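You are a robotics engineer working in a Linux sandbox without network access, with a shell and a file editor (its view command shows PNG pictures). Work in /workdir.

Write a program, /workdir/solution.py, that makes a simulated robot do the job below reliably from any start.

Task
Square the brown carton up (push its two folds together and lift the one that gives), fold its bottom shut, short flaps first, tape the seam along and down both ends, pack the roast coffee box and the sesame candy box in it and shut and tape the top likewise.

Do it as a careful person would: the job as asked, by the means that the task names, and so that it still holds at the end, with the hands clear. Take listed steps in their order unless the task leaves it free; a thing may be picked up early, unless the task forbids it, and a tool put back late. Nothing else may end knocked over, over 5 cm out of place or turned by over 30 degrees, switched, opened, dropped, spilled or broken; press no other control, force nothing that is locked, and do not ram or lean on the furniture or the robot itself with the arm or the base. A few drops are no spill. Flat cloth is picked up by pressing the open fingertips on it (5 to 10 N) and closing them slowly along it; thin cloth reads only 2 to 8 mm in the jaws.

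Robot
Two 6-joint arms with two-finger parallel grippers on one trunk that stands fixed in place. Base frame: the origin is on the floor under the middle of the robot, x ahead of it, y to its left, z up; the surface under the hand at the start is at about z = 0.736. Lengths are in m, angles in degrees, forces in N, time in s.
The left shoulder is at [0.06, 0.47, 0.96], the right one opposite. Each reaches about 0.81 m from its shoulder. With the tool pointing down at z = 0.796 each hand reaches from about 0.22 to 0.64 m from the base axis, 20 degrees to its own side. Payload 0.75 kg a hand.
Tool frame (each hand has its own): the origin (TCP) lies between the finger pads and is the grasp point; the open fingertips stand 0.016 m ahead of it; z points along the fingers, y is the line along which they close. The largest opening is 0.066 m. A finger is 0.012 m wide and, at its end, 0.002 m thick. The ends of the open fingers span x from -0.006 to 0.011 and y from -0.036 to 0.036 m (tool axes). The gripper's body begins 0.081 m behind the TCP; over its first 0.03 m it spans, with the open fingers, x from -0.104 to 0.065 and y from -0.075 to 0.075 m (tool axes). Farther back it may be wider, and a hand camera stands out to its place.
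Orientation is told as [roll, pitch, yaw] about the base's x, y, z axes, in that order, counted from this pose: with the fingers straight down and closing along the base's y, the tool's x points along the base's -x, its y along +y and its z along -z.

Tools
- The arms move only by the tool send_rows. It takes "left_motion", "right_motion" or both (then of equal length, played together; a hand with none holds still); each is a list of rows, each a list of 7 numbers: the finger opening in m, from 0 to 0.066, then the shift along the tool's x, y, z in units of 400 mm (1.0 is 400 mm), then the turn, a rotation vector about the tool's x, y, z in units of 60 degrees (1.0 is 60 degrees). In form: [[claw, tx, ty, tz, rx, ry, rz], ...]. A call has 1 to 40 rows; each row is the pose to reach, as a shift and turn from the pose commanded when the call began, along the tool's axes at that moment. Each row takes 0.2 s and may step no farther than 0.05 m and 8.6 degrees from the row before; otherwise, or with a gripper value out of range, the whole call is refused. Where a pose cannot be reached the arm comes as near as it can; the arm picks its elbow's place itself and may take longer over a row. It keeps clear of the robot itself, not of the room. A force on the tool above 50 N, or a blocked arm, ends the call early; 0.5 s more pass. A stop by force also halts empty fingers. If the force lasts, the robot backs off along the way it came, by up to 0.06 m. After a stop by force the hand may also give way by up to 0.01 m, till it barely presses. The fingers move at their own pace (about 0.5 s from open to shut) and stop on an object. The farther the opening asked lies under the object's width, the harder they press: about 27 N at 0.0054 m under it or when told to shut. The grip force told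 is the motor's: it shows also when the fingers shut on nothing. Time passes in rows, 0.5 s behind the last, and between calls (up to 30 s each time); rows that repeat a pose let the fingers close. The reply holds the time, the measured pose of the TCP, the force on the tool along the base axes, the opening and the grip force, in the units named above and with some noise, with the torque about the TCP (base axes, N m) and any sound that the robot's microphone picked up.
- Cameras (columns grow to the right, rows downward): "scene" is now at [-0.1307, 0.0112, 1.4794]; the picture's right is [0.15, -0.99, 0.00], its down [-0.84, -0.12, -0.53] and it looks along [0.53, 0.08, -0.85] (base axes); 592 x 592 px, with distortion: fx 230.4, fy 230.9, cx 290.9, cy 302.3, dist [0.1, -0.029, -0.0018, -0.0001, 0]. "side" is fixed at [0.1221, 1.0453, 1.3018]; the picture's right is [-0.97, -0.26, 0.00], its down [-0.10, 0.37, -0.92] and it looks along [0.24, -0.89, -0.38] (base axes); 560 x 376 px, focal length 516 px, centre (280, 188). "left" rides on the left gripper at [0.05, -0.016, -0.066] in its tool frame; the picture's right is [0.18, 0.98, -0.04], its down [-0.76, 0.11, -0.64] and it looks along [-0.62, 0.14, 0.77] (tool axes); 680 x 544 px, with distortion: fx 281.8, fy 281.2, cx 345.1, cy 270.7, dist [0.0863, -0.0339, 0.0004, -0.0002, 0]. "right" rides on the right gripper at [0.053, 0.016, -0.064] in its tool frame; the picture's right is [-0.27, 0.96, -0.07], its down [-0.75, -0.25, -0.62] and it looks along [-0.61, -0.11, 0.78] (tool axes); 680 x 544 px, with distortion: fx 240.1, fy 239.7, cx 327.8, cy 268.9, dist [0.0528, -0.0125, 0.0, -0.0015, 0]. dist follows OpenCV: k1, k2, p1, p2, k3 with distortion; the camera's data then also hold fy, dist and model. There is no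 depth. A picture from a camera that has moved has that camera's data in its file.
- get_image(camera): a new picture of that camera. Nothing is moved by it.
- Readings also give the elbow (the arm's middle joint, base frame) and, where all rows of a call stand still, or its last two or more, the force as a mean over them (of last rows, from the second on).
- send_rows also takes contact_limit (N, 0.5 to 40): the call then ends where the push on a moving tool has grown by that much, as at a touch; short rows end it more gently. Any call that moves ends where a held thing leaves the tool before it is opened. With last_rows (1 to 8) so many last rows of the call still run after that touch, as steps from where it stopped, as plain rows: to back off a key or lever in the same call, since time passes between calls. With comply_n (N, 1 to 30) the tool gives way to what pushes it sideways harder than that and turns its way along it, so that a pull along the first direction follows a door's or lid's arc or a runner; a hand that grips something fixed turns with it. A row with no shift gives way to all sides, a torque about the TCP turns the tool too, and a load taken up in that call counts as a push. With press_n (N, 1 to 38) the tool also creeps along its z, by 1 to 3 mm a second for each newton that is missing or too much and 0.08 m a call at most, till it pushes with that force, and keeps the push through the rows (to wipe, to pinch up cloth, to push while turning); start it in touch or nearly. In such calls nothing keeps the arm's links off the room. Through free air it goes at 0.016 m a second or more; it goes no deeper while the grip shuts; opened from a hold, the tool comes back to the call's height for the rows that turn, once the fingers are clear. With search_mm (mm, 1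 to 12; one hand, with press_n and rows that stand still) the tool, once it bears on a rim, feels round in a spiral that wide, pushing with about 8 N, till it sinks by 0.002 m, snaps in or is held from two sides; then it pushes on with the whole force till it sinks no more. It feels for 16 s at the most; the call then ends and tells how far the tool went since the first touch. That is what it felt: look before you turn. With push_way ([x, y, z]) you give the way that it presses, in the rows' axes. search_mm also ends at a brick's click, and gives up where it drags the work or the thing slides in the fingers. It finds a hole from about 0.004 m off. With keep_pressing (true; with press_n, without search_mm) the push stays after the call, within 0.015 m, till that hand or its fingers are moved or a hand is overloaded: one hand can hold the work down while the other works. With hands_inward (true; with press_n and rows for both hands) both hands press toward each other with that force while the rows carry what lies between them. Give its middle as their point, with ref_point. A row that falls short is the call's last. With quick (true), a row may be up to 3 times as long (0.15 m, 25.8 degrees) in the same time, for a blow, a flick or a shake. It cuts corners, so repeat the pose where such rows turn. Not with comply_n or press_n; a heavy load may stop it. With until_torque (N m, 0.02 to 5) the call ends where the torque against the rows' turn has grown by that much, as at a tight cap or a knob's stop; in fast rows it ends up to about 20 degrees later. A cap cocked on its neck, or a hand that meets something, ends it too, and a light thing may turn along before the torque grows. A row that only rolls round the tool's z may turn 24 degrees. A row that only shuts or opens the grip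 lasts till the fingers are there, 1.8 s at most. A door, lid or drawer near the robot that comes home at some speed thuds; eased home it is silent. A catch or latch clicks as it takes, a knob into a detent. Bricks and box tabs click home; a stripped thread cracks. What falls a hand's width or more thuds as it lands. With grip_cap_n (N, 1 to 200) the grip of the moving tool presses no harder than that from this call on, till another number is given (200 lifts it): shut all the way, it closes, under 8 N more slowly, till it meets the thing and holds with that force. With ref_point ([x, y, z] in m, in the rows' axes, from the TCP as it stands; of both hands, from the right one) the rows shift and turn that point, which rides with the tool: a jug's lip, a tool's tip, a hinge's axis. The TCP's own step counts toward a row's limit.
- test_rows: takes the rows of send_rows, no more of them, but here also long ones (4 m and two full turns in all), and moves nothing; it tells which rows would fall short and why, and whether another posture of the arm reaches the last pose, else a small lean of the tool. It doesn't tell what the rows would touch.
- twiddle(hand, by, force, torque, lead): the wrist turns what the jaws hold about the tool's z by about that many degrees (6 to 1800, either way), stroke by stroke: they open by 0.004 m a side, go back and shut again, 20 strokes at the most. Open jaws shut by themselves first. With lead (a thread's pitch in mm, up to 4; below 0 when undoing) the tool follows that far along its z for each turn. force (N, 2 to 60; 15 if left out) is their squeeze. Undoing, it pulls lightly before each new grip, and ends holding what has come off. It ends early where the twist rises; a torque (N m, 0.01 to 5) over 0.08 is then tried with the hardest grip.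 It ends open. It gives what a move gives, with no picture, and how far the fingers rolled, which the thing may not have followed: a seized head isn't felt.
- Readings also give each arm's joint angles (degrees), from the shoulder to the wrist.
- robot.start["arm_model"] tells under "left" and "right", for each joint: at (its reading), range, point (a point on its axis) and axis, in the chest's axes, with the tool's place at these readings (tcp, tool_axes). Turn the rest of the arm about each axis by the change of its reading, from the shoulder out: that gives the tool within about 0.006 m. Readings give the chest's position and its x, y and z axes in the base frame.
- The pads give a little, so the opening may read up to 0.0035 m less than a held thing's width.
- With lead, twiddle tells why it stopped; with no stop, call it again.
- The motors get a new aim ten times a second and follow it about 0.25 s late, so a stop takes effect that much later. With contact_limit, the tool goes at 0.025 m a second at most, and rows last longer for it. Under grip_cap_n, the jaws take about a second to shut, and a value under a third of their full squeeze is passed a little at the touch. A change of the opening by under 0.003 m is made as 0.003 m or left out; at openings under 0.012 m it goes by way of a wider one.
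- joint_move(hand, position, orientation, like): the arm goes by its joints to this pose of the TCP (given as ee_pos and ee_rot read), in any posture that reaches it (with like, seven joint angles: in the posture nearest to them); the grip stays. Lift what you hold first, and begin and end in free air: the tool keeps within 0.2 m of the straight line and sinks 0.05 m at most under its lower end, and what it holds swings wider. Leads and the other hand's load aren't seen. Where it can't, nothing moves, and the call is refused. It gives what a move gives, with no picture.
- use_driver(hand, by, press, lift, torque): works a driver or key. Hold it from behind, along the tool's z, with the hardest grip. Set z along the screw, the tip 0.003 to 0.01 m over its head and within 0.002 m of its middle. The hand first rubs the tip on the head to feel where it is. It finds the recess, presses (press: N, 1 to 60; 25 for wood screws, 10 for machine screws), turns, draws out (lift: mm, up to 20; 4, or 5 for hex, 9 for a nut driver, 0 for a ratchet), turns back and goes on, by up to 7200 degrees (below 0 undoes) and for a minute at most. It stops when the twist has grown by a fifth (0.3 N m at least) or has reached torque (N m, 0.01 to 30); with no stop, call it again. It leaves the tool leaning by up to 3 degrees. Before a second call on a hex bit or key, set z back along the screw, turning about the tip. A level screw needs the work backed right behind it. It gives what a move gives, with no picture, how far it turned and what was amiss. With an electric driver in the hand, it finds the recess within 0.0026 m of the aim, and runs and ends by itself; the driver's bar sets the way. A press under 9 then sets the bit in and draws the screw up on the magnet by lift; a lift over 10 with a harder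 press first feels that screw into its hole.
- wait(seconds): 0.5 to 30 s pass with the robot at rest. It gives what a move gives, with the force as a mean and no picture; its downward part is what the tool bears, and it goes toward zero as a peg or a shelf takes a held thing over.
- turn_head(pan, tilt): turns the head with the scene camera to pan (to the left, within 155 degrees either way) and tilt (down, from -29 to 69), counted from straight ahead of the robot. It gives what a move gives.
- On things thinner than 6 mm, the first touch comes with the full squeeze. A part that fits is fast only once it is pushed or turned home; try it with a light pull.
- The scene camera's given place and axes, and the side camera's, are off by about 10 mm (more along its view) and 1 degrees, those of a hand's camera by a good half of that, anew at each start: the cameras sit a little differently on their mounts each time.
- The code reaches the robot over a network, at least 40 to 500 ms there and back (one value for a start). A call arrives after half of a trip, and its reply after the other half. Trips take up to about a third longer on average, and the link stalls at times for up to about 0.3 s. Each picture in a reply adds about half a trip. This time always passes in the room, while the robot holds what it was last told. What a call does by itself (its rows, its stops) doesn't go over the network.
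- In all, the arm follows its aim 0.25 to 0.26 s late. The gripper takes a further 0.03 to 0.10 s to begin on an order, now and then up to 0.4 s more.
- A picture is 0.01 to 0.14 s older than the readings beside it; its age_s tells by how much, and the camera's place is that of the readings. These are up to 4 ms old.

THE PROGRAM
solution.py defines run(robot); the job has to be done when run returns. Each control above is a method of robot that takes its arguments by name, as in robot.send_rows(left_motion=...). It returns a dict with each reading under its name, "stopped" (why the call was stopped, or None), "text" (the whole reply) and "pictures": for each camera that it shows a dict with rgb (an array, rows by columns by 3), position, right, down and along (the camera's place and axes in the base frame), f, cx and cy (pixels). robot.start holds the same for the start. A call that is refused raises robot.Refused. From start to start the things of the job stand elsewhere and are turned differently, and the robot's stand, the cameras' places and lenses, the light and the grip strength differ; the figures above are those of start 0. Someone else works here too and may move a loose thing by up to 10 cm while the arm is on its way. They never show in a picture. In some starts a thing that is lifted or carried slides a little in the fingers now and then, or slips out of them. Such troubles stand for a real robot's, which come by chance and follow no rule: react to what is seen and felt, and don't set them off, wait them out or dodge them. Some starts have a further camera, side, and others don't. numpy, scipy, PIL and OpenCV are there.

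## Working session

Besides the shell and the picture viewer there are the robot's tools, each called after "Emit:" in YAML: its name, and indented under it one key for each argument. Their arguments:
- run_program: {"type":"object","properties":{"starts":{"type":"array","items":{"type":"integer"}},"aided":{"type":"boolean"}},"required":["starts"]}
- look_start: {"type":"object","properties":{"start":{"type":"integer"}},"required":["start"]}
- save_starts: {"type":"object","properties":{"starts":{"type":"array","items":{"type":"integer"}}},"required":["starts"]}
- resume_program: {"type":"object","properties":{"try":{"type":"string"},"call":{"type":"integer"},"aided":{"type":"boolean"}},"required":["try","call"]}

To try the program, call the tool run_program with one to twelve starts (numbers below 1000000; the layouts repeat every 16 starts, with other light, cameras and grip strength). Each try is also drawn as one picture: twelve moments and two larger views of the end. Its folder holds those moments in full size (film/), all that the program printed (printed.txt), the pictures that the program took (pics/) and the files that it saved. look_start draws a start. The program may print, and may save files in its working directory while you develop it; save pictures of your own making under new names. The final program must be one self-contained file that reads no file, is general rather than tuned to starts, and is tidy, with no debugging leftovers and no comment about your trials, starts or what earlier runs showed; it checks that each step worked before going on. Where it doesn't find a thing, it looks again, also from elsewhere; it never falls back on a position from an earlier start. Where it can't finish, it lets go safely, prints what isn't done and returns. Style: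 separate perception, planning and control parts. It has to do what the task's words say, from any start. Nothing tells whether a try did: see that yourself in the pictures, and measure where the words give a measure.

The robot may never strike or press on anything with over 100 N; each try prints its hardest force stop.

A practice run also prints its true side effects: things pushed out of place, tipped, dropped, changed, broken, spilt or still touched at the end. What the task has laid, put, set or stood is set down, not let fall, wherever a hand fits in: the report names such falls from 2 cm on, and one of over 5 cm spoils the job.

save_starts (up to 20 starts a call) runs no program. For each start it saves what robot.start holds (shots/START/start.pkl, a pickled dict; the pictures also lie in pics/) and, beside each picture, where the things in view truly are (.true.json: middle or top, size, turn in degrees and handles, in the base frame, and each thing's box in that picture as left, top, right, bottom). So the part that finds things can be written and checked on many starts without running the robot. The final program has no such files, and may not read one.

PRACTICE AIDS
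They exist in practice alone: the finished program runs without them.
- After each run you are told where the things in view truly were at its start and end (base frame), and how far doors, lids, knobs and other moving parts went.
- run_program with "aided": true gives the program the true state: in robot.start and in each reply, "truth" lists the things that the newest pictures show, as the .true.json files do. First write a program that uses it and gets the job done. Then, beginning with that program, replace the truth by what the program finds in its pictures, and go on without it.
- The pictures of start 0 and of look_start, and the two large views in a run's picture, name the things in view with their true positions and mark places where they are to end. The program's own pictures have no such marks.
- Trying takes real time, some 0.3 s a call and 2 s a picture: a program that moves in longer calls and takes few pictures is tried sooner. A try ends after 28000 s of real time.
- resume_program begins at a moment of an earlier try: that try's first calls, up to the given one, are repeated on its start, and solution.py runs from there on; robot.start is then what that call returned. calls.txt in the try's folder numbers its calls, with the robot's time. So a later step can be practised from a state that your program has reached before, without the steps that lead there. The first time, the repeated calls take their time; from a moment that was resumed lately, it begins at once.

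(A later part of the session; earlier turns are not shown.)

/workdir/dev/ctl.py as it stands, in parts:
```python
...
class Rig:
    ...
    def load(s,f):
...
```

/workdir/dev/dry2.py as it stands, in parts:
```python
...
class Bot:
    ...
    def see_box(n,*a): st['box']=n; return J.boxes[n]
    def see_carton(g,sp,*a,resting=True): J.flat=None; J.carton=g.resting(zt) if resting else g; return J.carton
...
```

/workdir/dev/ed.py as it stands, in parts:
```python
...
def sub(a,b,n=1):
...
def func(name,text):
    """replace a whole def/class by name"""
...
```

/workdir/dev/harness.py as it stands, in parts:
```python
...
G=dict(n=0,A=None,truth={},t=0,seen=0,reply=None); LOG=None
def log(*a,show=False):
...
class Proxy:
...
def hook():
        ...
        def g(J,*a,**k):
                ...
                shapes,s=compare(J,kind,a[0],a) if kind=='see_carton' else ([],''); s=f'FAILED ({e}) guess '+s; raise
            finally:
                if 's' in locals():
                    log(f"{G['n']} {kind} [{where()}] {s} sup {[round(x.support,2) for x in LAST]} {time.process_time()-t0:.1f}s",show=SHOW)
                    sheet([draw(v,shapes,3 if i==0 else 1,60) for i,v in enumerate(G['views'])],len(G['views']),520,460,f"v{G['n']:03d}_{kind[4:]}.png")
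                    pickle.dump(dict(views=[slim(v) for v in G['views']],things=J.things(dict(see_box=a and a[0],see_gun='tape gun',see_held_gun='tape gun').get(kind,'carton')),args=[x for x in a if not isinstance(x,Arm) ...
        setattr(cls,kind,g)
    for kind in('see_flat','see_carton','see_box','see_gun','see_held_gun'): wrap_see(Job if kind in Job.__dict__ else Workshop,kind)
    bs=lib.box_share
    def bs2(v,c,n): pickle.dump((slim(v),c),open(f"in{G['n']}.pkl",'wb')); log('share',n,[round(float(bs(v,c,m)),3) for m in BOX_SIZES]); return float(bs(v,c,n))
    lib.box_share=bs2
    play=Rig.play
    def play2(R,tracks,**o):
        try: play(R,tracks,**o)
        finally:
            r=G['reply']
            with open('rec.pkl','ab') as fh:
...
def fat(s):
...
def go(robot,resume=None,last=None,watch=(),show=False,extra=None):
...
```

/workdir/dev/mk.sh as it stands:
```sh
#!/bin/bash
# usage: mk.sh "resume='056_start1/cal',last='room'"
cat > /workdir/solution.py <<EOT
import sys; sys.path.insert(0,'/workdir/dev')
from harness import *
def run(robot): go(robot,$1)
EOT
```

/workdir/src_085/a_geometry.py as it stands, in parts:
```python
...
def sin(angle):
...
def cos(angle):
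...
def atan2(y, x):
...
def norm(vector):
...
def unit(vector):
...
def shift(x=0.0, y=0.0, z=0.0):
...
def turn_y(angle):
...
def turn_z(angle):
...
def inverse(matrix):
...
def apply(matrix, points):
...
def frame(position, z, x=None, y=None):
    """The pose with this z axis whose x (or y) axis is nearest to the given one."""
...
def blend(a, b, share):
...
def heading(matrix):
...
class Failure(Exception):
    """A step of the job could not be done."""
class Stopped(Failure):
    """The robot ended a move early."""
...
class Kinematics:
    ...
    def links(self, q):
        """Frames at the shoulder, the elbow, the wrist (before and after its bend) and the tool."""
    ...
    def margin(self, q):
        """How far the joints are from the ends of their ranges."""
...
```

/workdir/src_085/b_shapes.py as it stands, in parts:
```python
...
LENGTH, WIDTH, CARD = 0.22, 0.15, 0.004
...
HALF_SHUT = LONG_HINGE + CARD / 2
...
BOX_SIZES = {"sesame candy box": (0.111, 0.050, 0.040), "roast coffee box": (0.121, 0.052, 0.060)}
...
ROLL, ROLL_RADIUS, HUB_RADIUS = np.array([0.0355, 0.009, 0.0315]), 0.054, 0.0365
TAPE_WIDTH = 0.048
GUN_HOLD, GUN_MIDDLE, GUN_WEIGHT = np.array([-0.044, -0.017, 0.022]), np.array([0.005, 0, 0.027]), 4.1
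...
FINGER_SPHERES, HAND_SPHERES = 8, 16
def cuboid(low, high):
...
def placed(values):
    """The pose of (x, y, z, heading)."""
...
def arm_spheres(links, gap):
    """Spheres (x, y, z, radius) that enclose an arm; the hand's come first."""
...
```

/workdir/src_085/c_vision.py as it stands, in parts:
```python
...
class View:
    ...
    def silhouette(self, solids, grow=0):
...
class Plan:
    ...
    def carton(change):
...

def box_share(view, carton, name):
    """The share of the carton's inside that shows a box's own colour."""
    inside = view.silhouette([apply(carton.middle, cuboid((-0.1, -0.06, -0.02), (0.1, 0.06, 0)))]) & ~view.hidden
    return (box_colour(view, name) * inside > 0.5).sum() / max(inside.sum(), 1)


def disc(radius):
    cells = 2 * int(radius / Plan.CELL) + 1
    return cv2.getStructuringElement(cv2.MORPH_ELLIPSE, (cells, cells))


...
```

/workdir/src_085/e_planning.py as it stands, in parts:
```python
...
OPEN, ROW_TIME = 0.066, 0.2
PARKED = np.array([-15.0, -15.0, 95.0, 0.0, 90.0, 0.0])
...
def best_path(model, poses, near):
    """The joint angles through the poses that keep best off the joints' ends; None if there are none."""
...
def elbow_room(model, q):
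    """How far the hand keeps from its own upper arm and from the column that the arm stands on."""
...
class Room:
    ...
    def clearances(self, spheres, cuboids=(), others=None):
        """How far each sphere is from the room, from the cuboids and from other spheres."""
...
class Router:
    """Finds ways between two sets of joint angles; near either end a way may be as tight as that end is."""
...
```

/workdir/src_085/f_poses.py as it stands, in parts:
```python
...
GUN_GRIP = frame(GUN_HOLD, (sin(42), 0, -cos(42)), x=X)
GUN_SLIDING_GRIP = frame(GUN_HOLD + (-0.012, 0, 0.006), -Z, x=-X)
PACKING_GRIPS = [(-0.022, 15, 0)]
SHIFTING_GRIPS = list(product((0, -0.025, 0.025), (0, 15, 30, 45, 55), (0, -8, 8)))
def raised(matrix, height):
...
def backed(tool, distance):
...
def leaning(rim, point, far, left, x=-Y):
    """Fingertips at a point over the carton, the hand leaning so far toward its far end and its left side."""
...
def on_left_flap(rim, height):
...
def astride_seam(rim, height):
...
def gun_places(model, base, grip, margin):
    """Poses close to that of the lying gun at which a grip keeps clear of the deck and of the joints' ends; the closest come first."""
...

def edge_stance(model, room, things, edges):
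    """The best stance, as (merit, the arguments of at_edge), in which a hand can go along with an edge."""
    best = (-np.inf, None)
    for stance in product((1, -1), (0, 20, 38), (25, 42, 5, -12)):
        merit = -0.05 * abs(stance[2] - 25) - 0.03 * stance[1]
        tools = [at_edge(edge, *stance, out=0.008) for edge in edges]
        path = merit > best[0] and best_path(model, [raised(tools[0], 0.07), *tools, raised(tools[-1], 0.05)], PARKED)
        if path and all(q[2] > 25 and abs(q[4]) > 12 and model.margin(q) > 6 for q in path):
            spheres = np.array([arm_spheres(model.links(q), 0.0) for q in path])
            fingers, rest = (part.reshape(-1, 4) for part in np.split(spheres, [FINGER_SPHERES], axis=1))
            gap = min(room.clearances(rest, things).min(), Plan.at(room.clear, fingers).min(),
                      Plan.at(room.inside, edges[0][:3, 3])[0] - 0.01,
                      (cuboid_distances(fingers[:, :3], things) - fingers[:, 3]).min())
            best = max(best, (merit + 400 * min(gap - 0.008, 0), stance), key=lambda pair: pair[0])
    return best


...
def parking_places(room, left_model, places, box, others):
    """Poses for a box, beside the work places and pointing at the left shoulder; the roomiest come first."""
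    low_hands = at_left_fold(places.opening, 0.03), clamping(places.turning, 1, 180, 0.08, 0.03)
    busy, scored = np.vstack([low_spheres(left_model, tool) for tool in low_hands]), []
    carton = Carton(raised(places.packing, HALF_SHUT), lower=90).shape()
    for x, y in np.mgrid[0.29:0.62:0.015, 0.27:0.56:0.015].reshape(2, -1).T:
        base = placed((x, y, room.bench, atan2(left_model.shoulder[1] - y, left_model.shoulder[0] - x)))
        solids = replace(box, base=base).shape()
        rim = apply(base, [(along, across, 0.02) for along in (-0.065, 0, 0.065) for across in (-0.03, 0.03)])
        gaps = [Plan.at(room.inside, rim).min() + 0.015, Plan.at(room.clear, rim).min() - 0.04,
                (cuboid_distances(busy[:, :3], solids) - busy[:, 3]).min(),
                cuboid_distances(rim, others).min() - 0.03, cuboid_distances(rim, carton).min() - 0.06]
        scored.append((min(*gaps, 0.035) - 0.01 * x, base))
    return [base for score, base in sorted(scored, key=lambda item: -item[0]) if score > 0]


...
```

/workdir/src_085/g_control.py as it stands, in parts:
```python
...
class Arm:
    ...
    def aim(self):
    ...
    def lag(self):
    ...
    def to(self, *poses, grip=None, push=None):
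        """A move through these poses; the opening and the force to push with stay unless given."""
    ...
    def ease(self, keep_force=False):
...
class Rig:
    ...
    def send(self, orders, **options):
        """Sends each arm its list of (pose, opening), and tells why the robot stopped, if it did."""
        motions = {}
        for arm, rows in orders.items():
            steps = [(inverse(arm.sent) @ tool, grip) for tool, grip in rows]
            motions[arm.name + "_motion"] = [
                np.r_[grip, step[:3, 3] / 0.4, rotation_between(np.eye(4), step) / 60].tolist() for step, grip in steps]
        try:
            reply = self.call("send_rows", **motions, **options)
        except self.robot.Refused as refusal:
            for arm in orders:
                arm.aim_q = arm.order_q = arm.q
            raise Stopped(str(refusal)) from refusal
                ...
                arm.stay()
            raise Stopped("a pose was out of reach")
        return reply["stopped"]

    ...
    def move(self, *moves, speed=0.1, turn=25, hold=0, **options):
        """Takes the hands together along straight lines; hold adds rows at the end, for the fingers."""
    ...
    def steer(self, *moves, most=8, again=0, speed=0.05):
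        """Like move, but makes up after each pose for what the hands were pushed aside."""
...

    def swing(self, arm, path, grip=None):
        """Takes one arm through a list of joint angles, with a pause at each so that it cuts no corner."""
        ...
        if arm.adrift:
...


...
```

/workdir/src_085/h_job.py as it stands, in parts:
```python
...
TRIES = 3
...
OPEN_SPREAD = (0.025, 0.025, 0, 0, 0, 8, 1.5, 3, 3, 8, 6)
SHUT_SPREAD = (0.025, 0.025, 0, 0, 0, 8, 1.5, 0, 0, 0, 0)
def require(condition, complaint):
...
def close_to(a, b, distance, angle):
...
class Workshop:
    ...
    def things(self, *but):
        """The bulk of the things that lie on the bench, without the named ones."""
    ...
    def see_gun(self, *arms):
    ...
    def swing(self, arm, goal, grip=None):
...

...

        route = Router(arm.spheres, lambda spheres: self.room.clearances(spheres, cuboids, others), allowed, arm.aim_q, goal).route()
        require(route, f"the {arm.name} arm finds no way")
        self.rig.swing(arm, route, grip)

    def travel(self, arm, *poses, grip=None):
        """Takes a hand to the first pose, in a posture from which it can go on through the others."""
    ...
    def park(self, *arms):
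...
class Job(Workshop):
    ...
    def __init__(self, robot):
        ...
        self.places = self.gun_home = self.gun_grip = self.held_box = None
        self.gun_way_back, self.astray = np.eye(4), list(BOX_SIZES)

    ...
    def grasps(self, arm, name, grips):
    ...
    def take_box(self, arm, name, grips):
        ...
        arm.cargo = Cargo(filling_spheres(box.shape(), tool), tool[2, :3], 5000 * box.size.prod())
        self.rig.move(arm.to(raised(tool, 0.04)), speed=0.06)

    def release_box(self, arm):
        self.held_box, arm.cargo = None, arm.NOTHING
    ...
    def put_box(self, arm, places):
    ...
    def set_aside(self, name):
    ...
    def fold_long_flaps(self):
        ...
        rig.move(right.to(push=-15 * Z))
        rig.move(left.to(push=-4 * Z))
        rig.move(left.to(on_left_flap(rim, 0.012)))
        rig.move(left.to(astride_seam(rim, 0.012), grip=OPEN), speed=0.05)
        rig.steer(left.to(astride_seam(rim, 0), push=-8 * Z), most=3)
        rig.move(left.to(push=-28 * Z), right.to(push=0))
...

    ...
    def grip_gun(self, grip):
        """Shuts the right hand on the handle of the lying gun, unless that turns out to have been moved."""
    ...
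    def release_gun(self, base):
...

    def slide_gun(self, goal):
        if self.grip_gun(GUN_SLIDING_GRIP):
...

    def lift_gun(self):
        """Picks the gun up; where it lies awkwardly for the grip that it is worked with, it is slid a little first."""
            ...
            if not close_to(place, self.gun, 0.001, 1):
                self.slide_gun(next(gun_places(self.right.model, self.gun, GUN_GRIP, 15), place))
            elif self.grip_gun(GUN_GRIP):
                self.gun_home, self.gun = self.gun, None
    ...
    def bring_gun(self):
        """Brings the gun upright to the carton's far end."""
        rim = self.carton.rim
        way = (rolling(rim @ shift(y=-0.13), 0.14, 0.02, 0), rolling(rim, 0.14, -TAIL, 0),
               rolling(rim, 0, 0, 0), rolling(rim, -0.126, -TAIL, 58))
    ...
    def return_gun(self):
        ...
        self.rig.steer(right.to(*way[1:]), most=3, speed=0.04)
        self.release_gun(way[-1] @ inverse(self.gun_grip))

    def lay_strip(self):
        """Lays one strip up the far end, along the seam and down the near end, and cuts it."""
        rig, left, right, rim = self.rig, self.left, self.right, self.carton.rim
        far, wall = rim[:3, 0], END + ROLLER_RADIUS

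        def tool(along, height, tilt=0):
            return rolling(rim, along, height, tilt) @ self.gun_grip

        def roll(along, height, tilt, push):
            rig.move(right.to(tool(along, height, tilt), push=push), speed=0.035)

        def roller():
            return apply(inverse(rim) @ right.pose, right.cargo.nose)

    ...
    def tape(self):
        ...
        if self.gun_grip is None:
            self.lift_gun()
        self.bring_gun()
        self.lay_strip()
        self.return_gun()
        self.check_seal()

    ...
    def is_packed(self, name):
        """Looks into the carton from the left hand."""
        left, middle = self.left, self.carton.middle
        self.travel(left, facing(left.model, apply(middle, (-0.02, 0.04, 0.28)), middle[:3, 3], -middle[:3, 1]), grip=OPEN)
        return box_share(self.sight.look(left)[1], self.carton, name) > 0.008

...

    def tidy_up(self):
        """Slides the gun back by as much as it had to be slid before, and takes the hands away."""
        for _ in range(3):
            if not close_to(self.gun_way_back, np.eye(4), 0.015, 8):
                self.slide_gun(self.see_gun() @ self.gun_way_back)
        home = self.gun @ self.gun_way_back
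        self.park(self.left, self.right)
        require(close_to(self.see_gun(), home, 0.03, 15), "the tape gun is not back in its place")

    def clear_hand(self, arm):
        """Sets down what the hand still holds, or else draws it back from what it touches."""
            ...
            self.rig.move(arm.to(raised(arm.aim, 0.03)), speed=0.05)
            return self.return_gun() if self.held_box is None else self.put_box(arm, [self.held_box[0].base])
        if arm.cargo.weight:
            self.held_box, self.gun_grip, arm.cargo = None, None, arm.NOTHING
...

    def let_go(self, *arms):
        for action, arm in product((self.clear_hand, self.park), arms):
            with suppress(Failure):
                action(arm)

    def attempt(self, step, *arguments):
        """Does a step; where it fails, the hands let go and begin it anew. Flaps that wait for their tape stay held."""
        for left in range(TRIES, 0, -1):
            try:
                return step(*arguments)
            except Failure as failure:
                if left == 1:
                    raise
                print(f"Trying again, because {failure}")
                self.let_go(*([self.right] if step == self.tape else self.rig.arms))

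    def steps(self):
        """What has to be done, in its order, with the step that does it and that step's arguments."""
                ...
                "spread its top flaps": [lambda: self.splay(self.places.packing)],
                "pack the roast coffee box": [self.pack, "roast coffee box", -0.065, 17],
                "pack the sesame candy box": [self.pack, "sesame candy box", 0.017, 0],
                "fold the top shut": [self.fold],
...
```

```bash
cd /workdir && grep -n "def box_colour" -A12 src/c_vision.py; grep -n "class View" -A42 src/c_vision.py; sed -n 1,45p src/a_geometry.py; sed -n 1,25p src/b_shapes.py; grep -n "def dev_steps" -A6 dev/lib.py; grep -n "STOP\|FAIL\|Trying" runs/083_start32/log.txt | cut -c1-200
```

```text
353:def box_colour(view, name):
354-    """How strongly each pixel shows the box's own colour: yellow for the candy, red for the coffee."""
355-    excess = view.tint * (2 * view.hue - 1)
356-    return np.clip((-excess if "candy" in name else excess) / 0.2, 0, 1) * (view.warm & (view.warmth > 0.5))
357-
358-
359-def find_box(views, room, name):
360-    """A box lying on the bench on one of its long faces, or None."""
361-    bench, size, colour = room.bench, np.array(BOX_SIZES[name]), box_colour(views[0], name)
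362-    views = [view.creams() for view in views]
363-    template = framed_rectangle(size[0] + 0.02, size[1] + 0.03, 0.04)
364-    on_bench = (room.inside > 0) | (Plan.GRID[0] < 0.35)
365-    x, y, angle = Plan(views[0], bench + size[2] / 2).match([(colour - 0.1, template)], range(0, 180, 15), on_bench)
11:class View:
12-    """An undistorted picture, with its colours balanced so that the bench is (1, 1, 1)."""
13-
14-    def __init__(self, picture, camera, white=None):
15-        self.camera = camera
16-        self.focal = np.array([picture["f"], picture.get("fy", picture["f"])])
17-        self.centre = np.array([picture["cx"], picture["cy"]])
18-        lens = np.eye(3)
19-        lens[:2] = np.c_[np.diag(self.focal), self.centre]
20-        raw = cv2.undistort(np.asarray(picture["rgb"], np.float32), lens, np.array(picture.get("dist", np.zeros(5)), float))
21-        self.white = self.bench_colour(raw, white)
22-        self.rgb = raw / self.white.astype(np.float32)
23-        self.tint = self.rgb[..., 0] - self.rgb[..., 2]
24-        red, green, blue = cv2.split(cv2.GaussianBlur(self.rgb, (0, 0), 0.8) + 0.02)
25-        self.warmth = np.log(red / blue)
26-        self.hue = (red - green) / np.maximum(red - blue, 0.02)
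27-        self.warm = (red - blue > 0.19) & (self.warmth > 0.22)
28-        self.hidden = ((red < 0.38) & ~self.warm).astype(np.uint8)
29-
30-    def bench_colour(self, raw, white):
31-        """The bench is the least warm of the large bright areas; a known cast helps to pick it out."""
32-        x, y = np.mgrid[0.3:0.7:0.01, -0.55:0.4:0.01]
33-        pixels = self.project(np.c_[x.ravel(), y.ravel(), np.full(x.size, BENCH_HEIGHT)])
34-        colours = np.stack([sample(raw[..., c], pixels) for c in range(3)], axis=1)
35-        colours = colours[colours.min(axis=1) > 30]
36-        if white is not None:
37-            colours = colours[np.ptp(np.log(colours / white), axis=1) < 0.12]
38-        if len(colours) < 20:
39-            return np.full(3, 170.0) if white is None else white
40-        colours = colours[colours.sum(axis=1) > 0.65 * np.percentile(colours.sum(axis=1), 85)]
41-        warmth = colours[:, 0] / colours[:, 2]
42-        return np.median(colours[warmth <= 1.12 * np.percentile(warmth, 15)], axis=0)
43-
44-    def project(self, points, camera=None):
45-        local = apply(inverse(self.camera if camera is None else camera), points)
46-        return local[..., :2] / np.maximum(local[..., 2:], 0.01) * self.focal + self.centre
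47-
48-    def hull(self, solid):
49-        return cv2.convexHull(np.round(self.project(solid).clip(-3000, 3000) * 8).astype(np.int32))
50-
51-    def silhouette(self, solids, grow=0):
52-        mask = np.zeros(self.tint.shape, np.uint8)
53-        for solid in solids:
import re
from contextlib import suppress
from copy import copy
from dataclasses import dataclass, replace
from itertools import product, takewhile

import cv2
import numpy as np
from scipy.ndimage import gaussian_filter1d, map_coordinates
from scipy.optimize import least_squares
from scipy.spatial.transform import Rotation

# ----------------------------------------------------------------------------
# Geometry: poses are 4x4 matrices, lengths in metres, angles in degrees
# ----------------------------------------------------------------------------

X, Y, Z = np.eye(3)
HANDS = ("left", "right")
TOOL_DOWN = np.diag([-1.0, 1.0, -1.0])


def sin(angle):
    return np.sin(np.radians(angle))


def cos(angle):
    return np.cos(np.radians(angle))


def atan2(y, x):
    return np.degrees(np.arctan2(y, x))


def acos(value):
    return np.degrees(np.arccos(np.clip(value, -1.0, 1.0)))


def wrap(angle, period=360.0):
    return (angle + period / 2) % period - period / 2


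def norm(vector):
    return np.linalg.norm(vector, axis=-1)




# ----------------------------------------------------------------------------
# Shapes: a thing is a list of convex solids, each given by its vertices
# ----------------------------------------------------------------------------

LENGTH, WIDTH, CARD = 0.22, 0.15, 0.004
LONG_HINGE, SHORT_HINGE, FLAP = 0.0505, 0.0465, 0.077
HALF_TUBE = LONG_HINGE + FLAP
HALF_SHUT = LONG_HINGE + CARD / 2
END = LENGTH / 2 + CARD
SIDE = WIDTH / 2 + CARD

BOX_SIZES = {"sesame candy box": (0.111, 0.050, 0.040), "roast coffee box": (0.121, 0.052, 0.060)}

ROLLER, ROLLER_RADIUS = np.array([0.1405, -0.0515, 0.0315]), 0.0122
ROLL, ROLL_RADIUS, HUB_RADIUS = np.array([0.0355, 0.009, 0.0315]), 0.054, 0.0365
TAPE_WIDTH = 0.048
GUN_HOLD, GUN_MIDDLE, GUN_WEIGHT = np.array([-0.044, -0.017, 0.022]), np.array([0.005, 0, 0.027]), 4.1

DECK_EDGE, DECK_TOP = 0.18, 0.833
BENCH_HEIGHT = 0.74
FINGER_SPHERES, HAND_SPHERES = 8, 16


31:def dev_steps(J): return [(n,(lambda s=s:J.attempt(*s))) for n,s in zip('cal places room1 room open stand square fold tape turn splay coffee candy fold2 tape2 park'.split(),J.steps().values())]
32-def recs(r):
33-    f=open(f'/workdir/runs/{r}/rec.pkl','rb')
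34-    while True:
35-        try: yield pickle.load(f)
36-        except EOFError: return
37-def state(r): return pickle.load(open(f'/workdir/runs/{r}.pkl','rb'))[0]
56:STOP 98 swing:121<travel:127<put_box:233 stopped in row 3 (left hand): the arm was blocked; the commanded pose is now the measured one
59:99 Trying again, because stopped in row 3 (left hand): the arm was blocked; the commanded pos
81:STOP 126 swing:121<travel:127<put_box:233 stopped in row 3 (left hand): the arm was blocked; the commanded pose is now the measured one
84:127 Trying again, because stopped in row 3 (left hand): the arm was blocked; the commanded pos
106:STOP 154 swing:121<travel:127<put_box:233 stopped in row 3 (left hand): the arm was blocked; the commanded pose is now the measured one
109:FAIL room Stopped('stopped in row 3 (left hand): the arm was blocked; the commanded pose is now the measured one') 155 [761, 186, 247, 233, 127, 121]
```

```bash
cd /workdir/dev && grep -n "class Failure" -A8 ../src/*.py | cut -d- -f3- && python3 - <<'EOF'
from ed import *
# 1 handover
sub('''        rig.move(left.to(push=-4 * Z))
        rig.move(left.to(on_left_flap(rim, 0.012)))
        rig.move(left.to(astride_seam(rim, 0.012), grip=OPEN), speed=0.05)
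''','''        rig.move(left.to(push=-3 * Z))
        for share in np.linspace(0, 1, 5):
            rig.move(left.to(blend(on_left_flap(rim, 0.012), astride_seam(rim, 0.012), share), grip=share * OPEN), speed=0.05)
''')
sub('''        """Brings the gun upright to the carton's far end."""
        rim = self.carton.rim
''','''        """Brings the gun upright to the carton's far end."""
        rim = self.see_carton(self.carton, SHUT_SPREAD).rim
''')
# 2 long reach
sub('''        self.rig.move(arm.to(raised(tool, 0.04)), speed=0.06)

    def release_box''','''        self.rig.hoist(arm, 0.04)

    def release_box''')
sub('''    def swing(self, arm, path, grip=None):''','''    def hoist(self, arm, height):
        """Lifts a load; an arm that is stretched too far to bear it draws it nearer first."""
        homeward = shift(*0.03 * unit((arm.model.shoulder - arm.aim[:3, 3]) * (1, 1, 0)))
        self.move(arm.to(raised(arm.aim, 0.025)), speed=0.05)
        for _ in range(4):
            if arm.lag[2] > 0.009:
                self.move(arm.to(homeward @ arm.aim), speed=0.05)
        self.move(arm.to(raised(arm.aim, height - 0.025)), speed=0.05)

    def swing(self, arm, path, grip=None):''')
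sub('''        scored.append((min(*gaps, 0.035) - 0.01 * x, base))''','''        stretch = max(0, norm(base[:2, 3] - left_model.shoulder[:2]) - 0.54)
        scored.append((min(*gaps, 0.035) - 0.01 * x - 0.3 * stretch, base))''')
# 3 packing
sub("PACKING_GRIPS = [(-0.022, 15, 0)]","PACKING_GRIPS = [(-0.01, 7, 0)]")
func('pack','''
    def pack(self, name):
        """Sets a box crosswise in the carton, beyond what is in it; far from the middle it leans, for the hand to fit in."""
        rig, left = self.rig, self.left
        if name not in self.boxes and self.is_packed(name):
            return
        self.see_box(name)
        if not self.grasps(left, name, PACKING_GRIPS):
            self.set_aside(name)
        self.take_box(left, name, PACKING_GRIPS)
        box, grip = self.held_box
        along = np.clip(self.filled + 0.08, -0.065, 0.065)
        entry = np.clip(along, 0, 0.025)
        lean = 480 * (np.clip(along, -0.03, 0.03) - along)

        def tool(height, along=entry, lean=0):
            across = min(0.008, height / 8)
            height += 2 * CARD - HALF_SHUT + box.size[1] / 2 * abs(sin(lean))
            return self.carton.middle @ shift(along, across, height) @ turn_y(lean) @ turn_z(90) @ grip

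        self.travel(left, tool(0.2), tool(0.05), tool(0, along, lean))
        self.see_carton(self.carton, OPEN_SPREAD)
        try:
            rig.steer(left.to(*map(tool, (0.18, 0.13, 0.085, 0.05)), *(tool(height, along, lean) for height in (0.035, 0.012, 0))),
                      most=2, speed=0.07)
            require(abs(left.lag[2]) < 0.03, f"the {name} does not go in")
            self.release_box(left)
            base = left.pose @ inverse(grip)
        finally:
            rig.move(left.to(backed(left.aim, 0.035), tool(0.19 if self.held_box else 0.08), tool(0.19)), speed=0.08)
        self.filled = (inverse(self.see_carton(self.carton, OPEN_SPREAD).middle) @ base)[0, 3]
        require(self.is_packed(name), f"the {name} is not in the carton")
''')
sub('''[self.pack, "roast coffee box", -0.065, 17]''','''[self.pack, "roast coffee box"]''')
sub('''[self.pack, "sesame candy box", 0.017, 0]''','''[self.pack, "sesame candy box"]''')
EOF
grep -n "pack\|gun" dry2.py | cut -c1-220; cat dryall.sh; ls ../runs/*/in*.pkl | wc -l
```

```text
../src/a_geometry.py:127:class Failure(Exception):
    """A step of the job could not be done."""


class Stopped(Failure):
    """The robot ended a move early."""


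# ----------------------------------------------------------------------------
11:def dry(k,place=None,quiet=False,gun=None,first='make room',last=None):
26:        for a in orders: a.q=a.aim_q; a.gap=a.grip or (J.boxes[st['box']].size[1] if o.get('grip_cap_n') and not J.held_box else a.gap if J.held_box else .022 if 'gun' in st['step'] or 'gun' in ''.join(f.name for f in
36:    J.see_flat=lambda *a:J.flat; J.see_box=see_box; J.see_gun=lambda *a:J.gun; J.see_carton=see_carton; J.see_held_gun=lambda:None; J.check_seal=lambda:None; R.listen=lambda:'rip snap'
42:    if gun is not None: J.gun=placed((*gun[:2],zt,gun[2]))
cd /workdir/dev; (python3 dry2.py 0 1 2 3 4 5 6 7 > /tmp/a.txt 2>&1 &  python3 dry2.py 8 9 10 11 12 13 14 15 >/tmp/b.txt 2>&1; wait); cat /tmp/a.txt /tmp/b.txt | grep -v -E "^ +slide|ok [0-9]+c [0-9]+r [0-9]+s $" | cut -c1-260
18
```

```bash
cd /workdir/dev && python3 - <<'EOF'
from ed import *
sub("tool(0.19 if self.held_box else 0.08), tool(0.19)","tool(0.08), tool(0.19)")
func('box_share','''
def box_share(view, carton, name):
    """The share of the carton's inside that is yellower, for the candy, or redder, for the coffee, than the card."""
    inside = view.silhouette([apply(carton.middle, cuboid((-0.1, -0.06, -0.02), (0.1, 0.06, 0)))]) > view.hidden
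    if inside.sum() < 100:
        return 0.0
    excess = (cv2.GaussianBlur(view.rgb, (0, 0), 0.8) @ np.array([1, -2, 1]))[inside]
    excess -= np.median(excess)
    return np.mean(excess < -0.14 if "candy" in name else excess > 0.1)
''')
sub('''apply(middle, (-0.02, 0.04, 0.28))''','''apply(middle, (0.05, 0.04, 0.28))''')
sub('''self.carton, name) > 0.008''','''self.carton, name) > 0.01''')
# 6
sub('''    """The robot ended a move early."""
''','''    """The robot ended a move early."""


class FellShort(Stopped):
    """An arm could not follow its rows."""
''')
sub('''raise Stopped("a pose was out of reach")''','''raise FellShort("a pose was out of reach")''')
sub('''        route = Router(arm.spheres, lambda spheres: self.room.clearances(spheres, cuboids, others), allowed, arm.aim_q, goal).route()
        require(route, f"the {arm.name} arm finds no way")
        self.rig.swing(arm, route, grip)
''','''        def clearances(spheres):
            return self.room.clearances(spheres, cuboids, others)

        for _ in range(TRIES):
            route = Router(arm.spheres, clearances, allowed, arm.aim_q, goal).route()
            require(route, f"the {arm.name} arm finds no way")
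            with suppress(FellShort):
                return self.rig.swing(arm, route, grip)
        raise Failure(f"the {arm.name} arm does not follow its way")
''')
# 5 gun
sub('''GUN_SLIDING_GRIP = frame(GUN_HOLD + (-0.012, 0, 0.006), -Z, x=-X)
''','''GUN_SLIDING_GRIPS = [frame(GUN_HOLD + (along, 0, 0.006), (sin(lean), 0, -cos(lean)), x=way * X)
                     for along, lean in ((-0.012, 0), (-0.012, 25), (-0.07, 0), (-0.09, -20), (-0.07, 40)) for way in (-1, 1)]
''')
sub('''def edge_stance(''','''def gun_stroke(model, clearances, start, goal):
    """How a hand slides the lying gun by its handle, all or part of its way: (grip, the gun's pose after it), or None."""
    for share, grip in product((1, 0.6, 0.3), GUN_SLIDING_GRIPS):
        first, last = start @ grip, blend(start @ grip, goal @ grip, share)
        path = best_path(model, [raised(first, 0.1), first, last, raised(last, 0.08)], PARKED)
        if path and all(model.margin(q) > 4 and q[2] > 22 and elbow_room(model, q) > 0 and
                        clearances(arm_spheres(model.links(q), OPEN)[FINGER_SPHERES:]).min() > 0 for q in path):
            return grip, last @ inverse(grip)
    return None


def on_gun(model, base, height):
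    """Shut fingertips over the lying gun's hub, the hand leaning toward its shoulder."""
    hub = apply(base, ROLL + (-0.02, 0, TAPE_WIDTH / 2))
    return leaning(placed((*hub, atan2(*(model.shoulder - hub)[1::-1]))), (0, 0, height + 0.005), 36, 0, x=X)


def edge_stance(''')
func('slide_gun','''
    def drag_gun(self):
        """Draws a gun that lies too far away to be gripped nearer, with the fingertips pressed on its hub."""
        rig, right, base = self.rig, self.right, self.gun
        above, down = (on_gun(right.model, base, height) for height in (0.04, 0))
        way = 0.1 * unit((self.gun_home - base)[:3, 3])
        self.travel(right, above, down, shift(*way) @ down, grip=0)
        rig.steer(right.to(above, down), most=2)
        rig.move(right.to(push=-14 * Z))
        rig.move(right.to(shift(*way) @ down), speed=0.04)
        rig.move(right.to(right.pose, push=0))
        rig.move(right.to(raised(right.aim, 0.08)))
        self.gun = shift(*(right.pose - down)[:2, 3]) @ base

    def slide_gun(self, goal):
        """Slides the lying gun toward a goal, and tells by what change of its pose that would be undone."""
        right, others = self.right, self.things("tape gun")
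        stroke = gun_stroke(right.model, lambda spheres: self.room.clearances(spheres, others), self.gun, goal)
        if stroke is None:
            require(self.gun_home is not None, "the tape gun is out of reach")
            self.drag_gun()
        elif self.grip_gun(stroke[0]):
            start, (grip, end) = self.gun, stroke
            self.rig.steer(right.to(raised(end, 0.001) @ grip), most=4, again=1)
            self.release_gun(end)
            return inverse(end) @ start
        return np.eye(4)
''')
sub('''                self.slide_gun(next(gun_places(self.right.model, self.gun, GUN_GRIP, 15), place))
''','''                place = next(gun_places(self.right.model, self.gun, GUN_GRIP, 15), place)
                self.gun_way_back = self.slide_gun(place) @ self.gun_way_back
''')
sub('''        self.release_gun(way[-1] @ inverse(self.gun_grip))
''','''        self.release_gun(way[-1] @ inverse(self.gun_grip))
        self.gun_home = None

    def restore_gun(self):
        """Sees to it that the gun lies where it is due: it is laid down there or, if it lies elsewhere, slid there."""
        if self.gun_grip is not None:
            self.return_gun()
        for _ in range(7):
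            if self.gun_home is None or close_to(self.see_gun(), self.gun_home, 0.018, 8):
                self.gun_home = None
                return
            self.slide_gun(self.gun_home)
            self.park(self.right)
        raise Failure("the tape gun is not back in its place")
''')
sub('''            self.lift_gun()
        self.bring_gun()
        self.lay_strip()
        self.return_gun()
''','''            self.restore_gun()
            self.lift_gun()
        self.bring_gun()
        self.lay_strip()
        self.attempt(self.restore_gun)
''')
func('tidy_up','''
    def tidy_up(self):
        """Slides the gun back by as much as it had to be slid before, and takes the hands away."""
        if not close_to(self.gun_way_back, np.eye(4), 0.001, 1):
            self.gun_home, self.gun_way_back = self.gun @ self.gun_way_back, np.eye(4)
        self.park(self.left, self.right)
        self.restore_gun()
''')
sub('''        self.gun_way_back, self.astray = np.eye(4), list(BOX_SIZES)''','''        self.gun_way_back, self.astray, self.filled = np.eye(4), list(BOX_SIZES), -np.inf''')
sub('''            return self.return_gun() if self.held_box is None else self.put_box(arm, [self.held_box[0].base])
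''','''            if self.held_box is None:
                return self.return_gun()
            box = self.held_box[0]
            return self.put_box(arm, [box.base, *parking_places(self.room, self.left.model, self.places, box, self.things())])
''')
func('let_go','''
    def let_go(self, *arms):
        for arm in arms:
            for _ in range(TRIES):
                with suppress(Failure):
                    self.clear_hand(arm)
                if not arm.cargo.weight:
                    break
        for arm in arms:
            with suppress(Failure):
                self.park(arm)
''')
sub('''                self.let_go(*([self.right] if step == self.tape else self.rig.arms))
''','''                self.let_go(*([self.right] if step == self.tape else self.rig.arms))
                require(self.held_box is None, "a box could not be set down")
''')
EOF
python3 - <<'EOF'
from harness import *
import glob
for f in sorted(glob.glob('/workdir/runs/*/in*.pkl')):
    s,c=pickle.load(open(f,'rb')); v=fat(s); print(f[14:],[round(float(box_share(v,c,m)),3) for m in BOX_SIZES],end=' | ')
EOF
echo; bash dryall.sh
```

```text
082_start12/in476.pkl [0.0, 0.211] | 082_start12/in505.pkl [0.033, 0.264] | 083_start35/in393.pkl [0.0, 0.0] | 083_start35/in421.pkl [0.0, 0.203] | 083_start35/in450.pkl [0.107, 0.25] | 083_start37/in436.pkl [0.0, 0.166] | 083_start37/in465.pkl [0.065, 0.185] | 083_start38/in413.pkl [0.0, 0.2] | 083_start38/in442.pkl [0.035, 0.229] | 083_start41/in418.pkl [0.0, 0.165] | 083_start41/in449.pkl [0.0, 0.178] | 083_start42/in462.pkl [0.0, 0.22] | 083_start42/in491.pkl [0.032, 0.288] | 083_start43/in419.pkl [0.0, 0.228] | 083_start43/in444.pkl [0.0, 0.225] | 083_start43/in472.pkl [0.076, 0.217] | 083_start45/in413.pkl [0.0, 0.213] | 083_start45/in442.pkl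 [0.052, 0.254] | 
15 0.385 0.04 ok 408c 2288r 9s room:deckl@216=-3
```

```bash
cd /workdir/dev && python3 - <<'EOF'
from ed import *
func('drag_gun','''
    def drag_gun(self, goal):
        """Draws a gun whose handle is out of reach toward a goal, with the fingertips pressed on its hub."""
        rig, right, way = self.rig, self.right, (goal - self.gun)[:3, 3]
        above, down = (on_gun(right.model, self.gun, height) for height in (0.04, 0))
        stroke = shift(*way * min(1, 0.1 / (norm(way) + 1e-9)))
        self.travel(right, above, down, stroke @ down, grip=0)
        rig.steer(right.to(above, down), most=2)
        rig.move(right.to(push=-14 * Z))
        rig.steer(right.to(stroke @ down), speed=0.04, again=1)
        right.ease()
        rig.move(right.to(right.pose, push=0))
        rig.move(right.to(raised(right.aim, 0.08)))
        self.gun = stroke @ self.gun
''')
func('slide_gun','''
    def slide_gun(self, goal):
        """Slides the lying gun toward a goal, and tells by what change of its pose that would be undone."""
        right, start, others = self.right, self.gun, self.things("tape gun")
        stroke = gun_stroke(right.model, lambda spheres: self.room.clearances(spheres, others), start, goal)
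        if stroke is None:
            self.drag_gun(goal)
            return inverse(self.gun) @ start
        grip, end = stroke
        if not self.grip_gun(grip):
            return np.eye(4)
        self.rig.steer(right.to(raised(end, 0.001) @ grip), most=4, again=1)
        self.release_gun(end)
        return inverse(end) @ start
''')
EOF
cat > /workdir/solution.py <<'EOF'
import sys; sys.path.insert(0,'/workdir/dev')
from harness import *
def extra(J):
    home=J.see_gun().copy(); far=placed((0.70,-0.46,home[2,3],110))
    def show(w): g=J.see_gun(); log(w,G['n'],g[:3,3],round(heading(g)),show=True)
    show('home')
    for i in range(4):
        J.slide_gun(far); J.park(J.right); show('out')
        if close_to(J.gun,far,0.02,25): break
    J.gun_home=home
    sg=J.slide_gun
    def sg2(g): log('stroke from',J.gun[:3,3],round(heading(J.gun)),show=True); return sg(g)
    J.slide_gun=sg2
    J.attempt(J.restore_gun); show('back')
def run(robot): go(robot,resume='083_start46/fold',last='fold',extra=extra)
EOF
```

```text
(no output)
```

Emit:
resume_program:
  try: "083_start46"
  call: 270
  aided: true

```text
start 46: the program ran to its end; ended at 567 s after 89 calls; force stops 0; side effects: gift carton back bottom is still touched; gift carton front bottom is still touched; picture: runs/087_start46/film.png
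truly, at the start (base frame, m): brown carton middle [0.327, -0.134, 0.738], turned -95.0 degrees; roast coffee box middle [0.301, 0.06, 0.766], turned -4.0 degrees; brown carton inside top [0.282, -0.13, 0.814], turned -95.0 degrees; sesame candy box middle [0.468, -0.005, 0.756], turned -4.0 degrees; brown carton back wall middle [0.314, -0.283, 0.747], turned to 178.0 degrees (shut 90.0, open 0.0); brown carton back top flap middle [0.402, -0.291, 0.747], turned to 0.0 degrees (shut 90.0, open 0.0); brown carton front top flap middle [0.415, -0.141, 0.738], turned to 0.0 degrees (shut 90.0, open 0.0); brown carton left wall middle [0.33, -0.099, 0.744], turned to 2.0 degrees (shut 90.0, open 0.0); brown carton back bottom flap middle [0.225, -0.275, 0.747], turned to 0.0 degrees (shut 90.0, open 0.0); brown carton left top flap middle [0.415, -0.106, 0.744], turned to 0.0 degrees (shut 90.0, open 0.0); brown carton front bottom flap middle [0.238, -0.126, 0.738], turned to 0.0 degrees (shut 90.0, open 0.0); brown carton left bottom flap middle [0.245, -0.091, 0.744], turned to 0.0 degrees (shut 90.0, open 0.0)
truly, at the end (base frame, m): brown carton middle [0.356, -0.141, 0.862], turned -24.0 degrees; roast coffee box middle [0.621, 0.311, 0.766], turned -16.0 degrees; brown carton inside top [0.387, -0.071, 0.907], turned -24.0 degrees; sesame candy box middle [0.35, 0.344, 0.756], turned -25.0 degrees; brown carton left bottom flap middle [0.323, -0.044, 0.909], turned to 90.0 degrees (shut 90.0, open 0.0); brown carton left wall middle [0.288, -0.026, 0.862], turned to 87.5 degrees (shut 90.0, open 0.0); brown carton front bottom flap middle [0.372, -0.106, 0.913], turned to 90.3 degrees (shut 90.0, open 0.0); brown carton back bottom flap middle [0.409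, -0.039, 0.913], turned to 90.3 degrees (shut 90.0, open 0.0); brown carton back wall middle [0.425, -0.004, 0.862], turned to 92.5 degrees (shut 90.0, open 0.0); brown carton right bottom flap middle [0.458, -0.101, 0.909], turned to 90.0 degrees (shut 90.0, open 0.0); brown carton left top flap middle [0.288, -0.027, 0.777], turned to 0.0 degrees (shut 90.0, open 0.0); brown carton front top flap middle [0.356, -0.141, 0.774], turned to 1.4 degrees (shut 90.0, open 0.0); red tape gun middle [0.427, -0.59, 0.765], turned -3.0 degrees
truly, parts that move: brown carton back wall turns from 90 (shut) to 0 (open) degrees: 178 at the start, 92.5 to 178 on the way, 92.5 at the end; brown carton back top flap turns from 90 (shut) to 0 (open) degrees: 0 at the start, 0 to 7 on the way, 6.9 at the end; brown carton front top flap turns from 90 (shut) to 0 (open) degrees: 0 at the start, 0 to 2.4 on the way, 1.4 at the end; brown carton left wall turns from 90 (shut) to 0 (open) degrees: 2 at the start, 2 to 87.5 on the way, 87.5 at the end; brown carton back bottom flap turns from 90 (shut) to 0 (open) degrees: 0 at the start, 0 to 90.3 on the way, 90.3 at the end; brown carton left top flap turns from 90 (shut) to 0 (open) degrees: 0 at the start, 0 to 0 on the way, 0 at the end; brown carton front bottom flap turns from 90 (shut) to 0 (open) degrees: 0 at the start, 0 to 90.3 on the way, 90.3 at the end; brown carton left bottom flap turns from 90 (shut) to 0 (open) degrees: 0 at the start, 0 to 90 on the way, 90 at the end
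resumed dq [np.float64(0.0), np.float64(0.0)]
reached  270 433.9
home 274 [ 0.441 -0.586  0.735] -1
out 290 [ 0.602 -0.486  0.735] 66
out 306 [ 0.629 -0.473  0.735] 81
out 317 [ 0.694 -0.464  0.735] 80
out 328 [ 0.698 -0.464  0.735] 80
stroke from [ 0.698 -0.464  0.735] 80
stroke from [ 0.621 -0.504  0.735] 79
back 359 [ 0.435 -0.586  0.735] -2
```

```bash
cd /workdir; bash dev/mk.sh "last=None"
```

```text
(no output)
```

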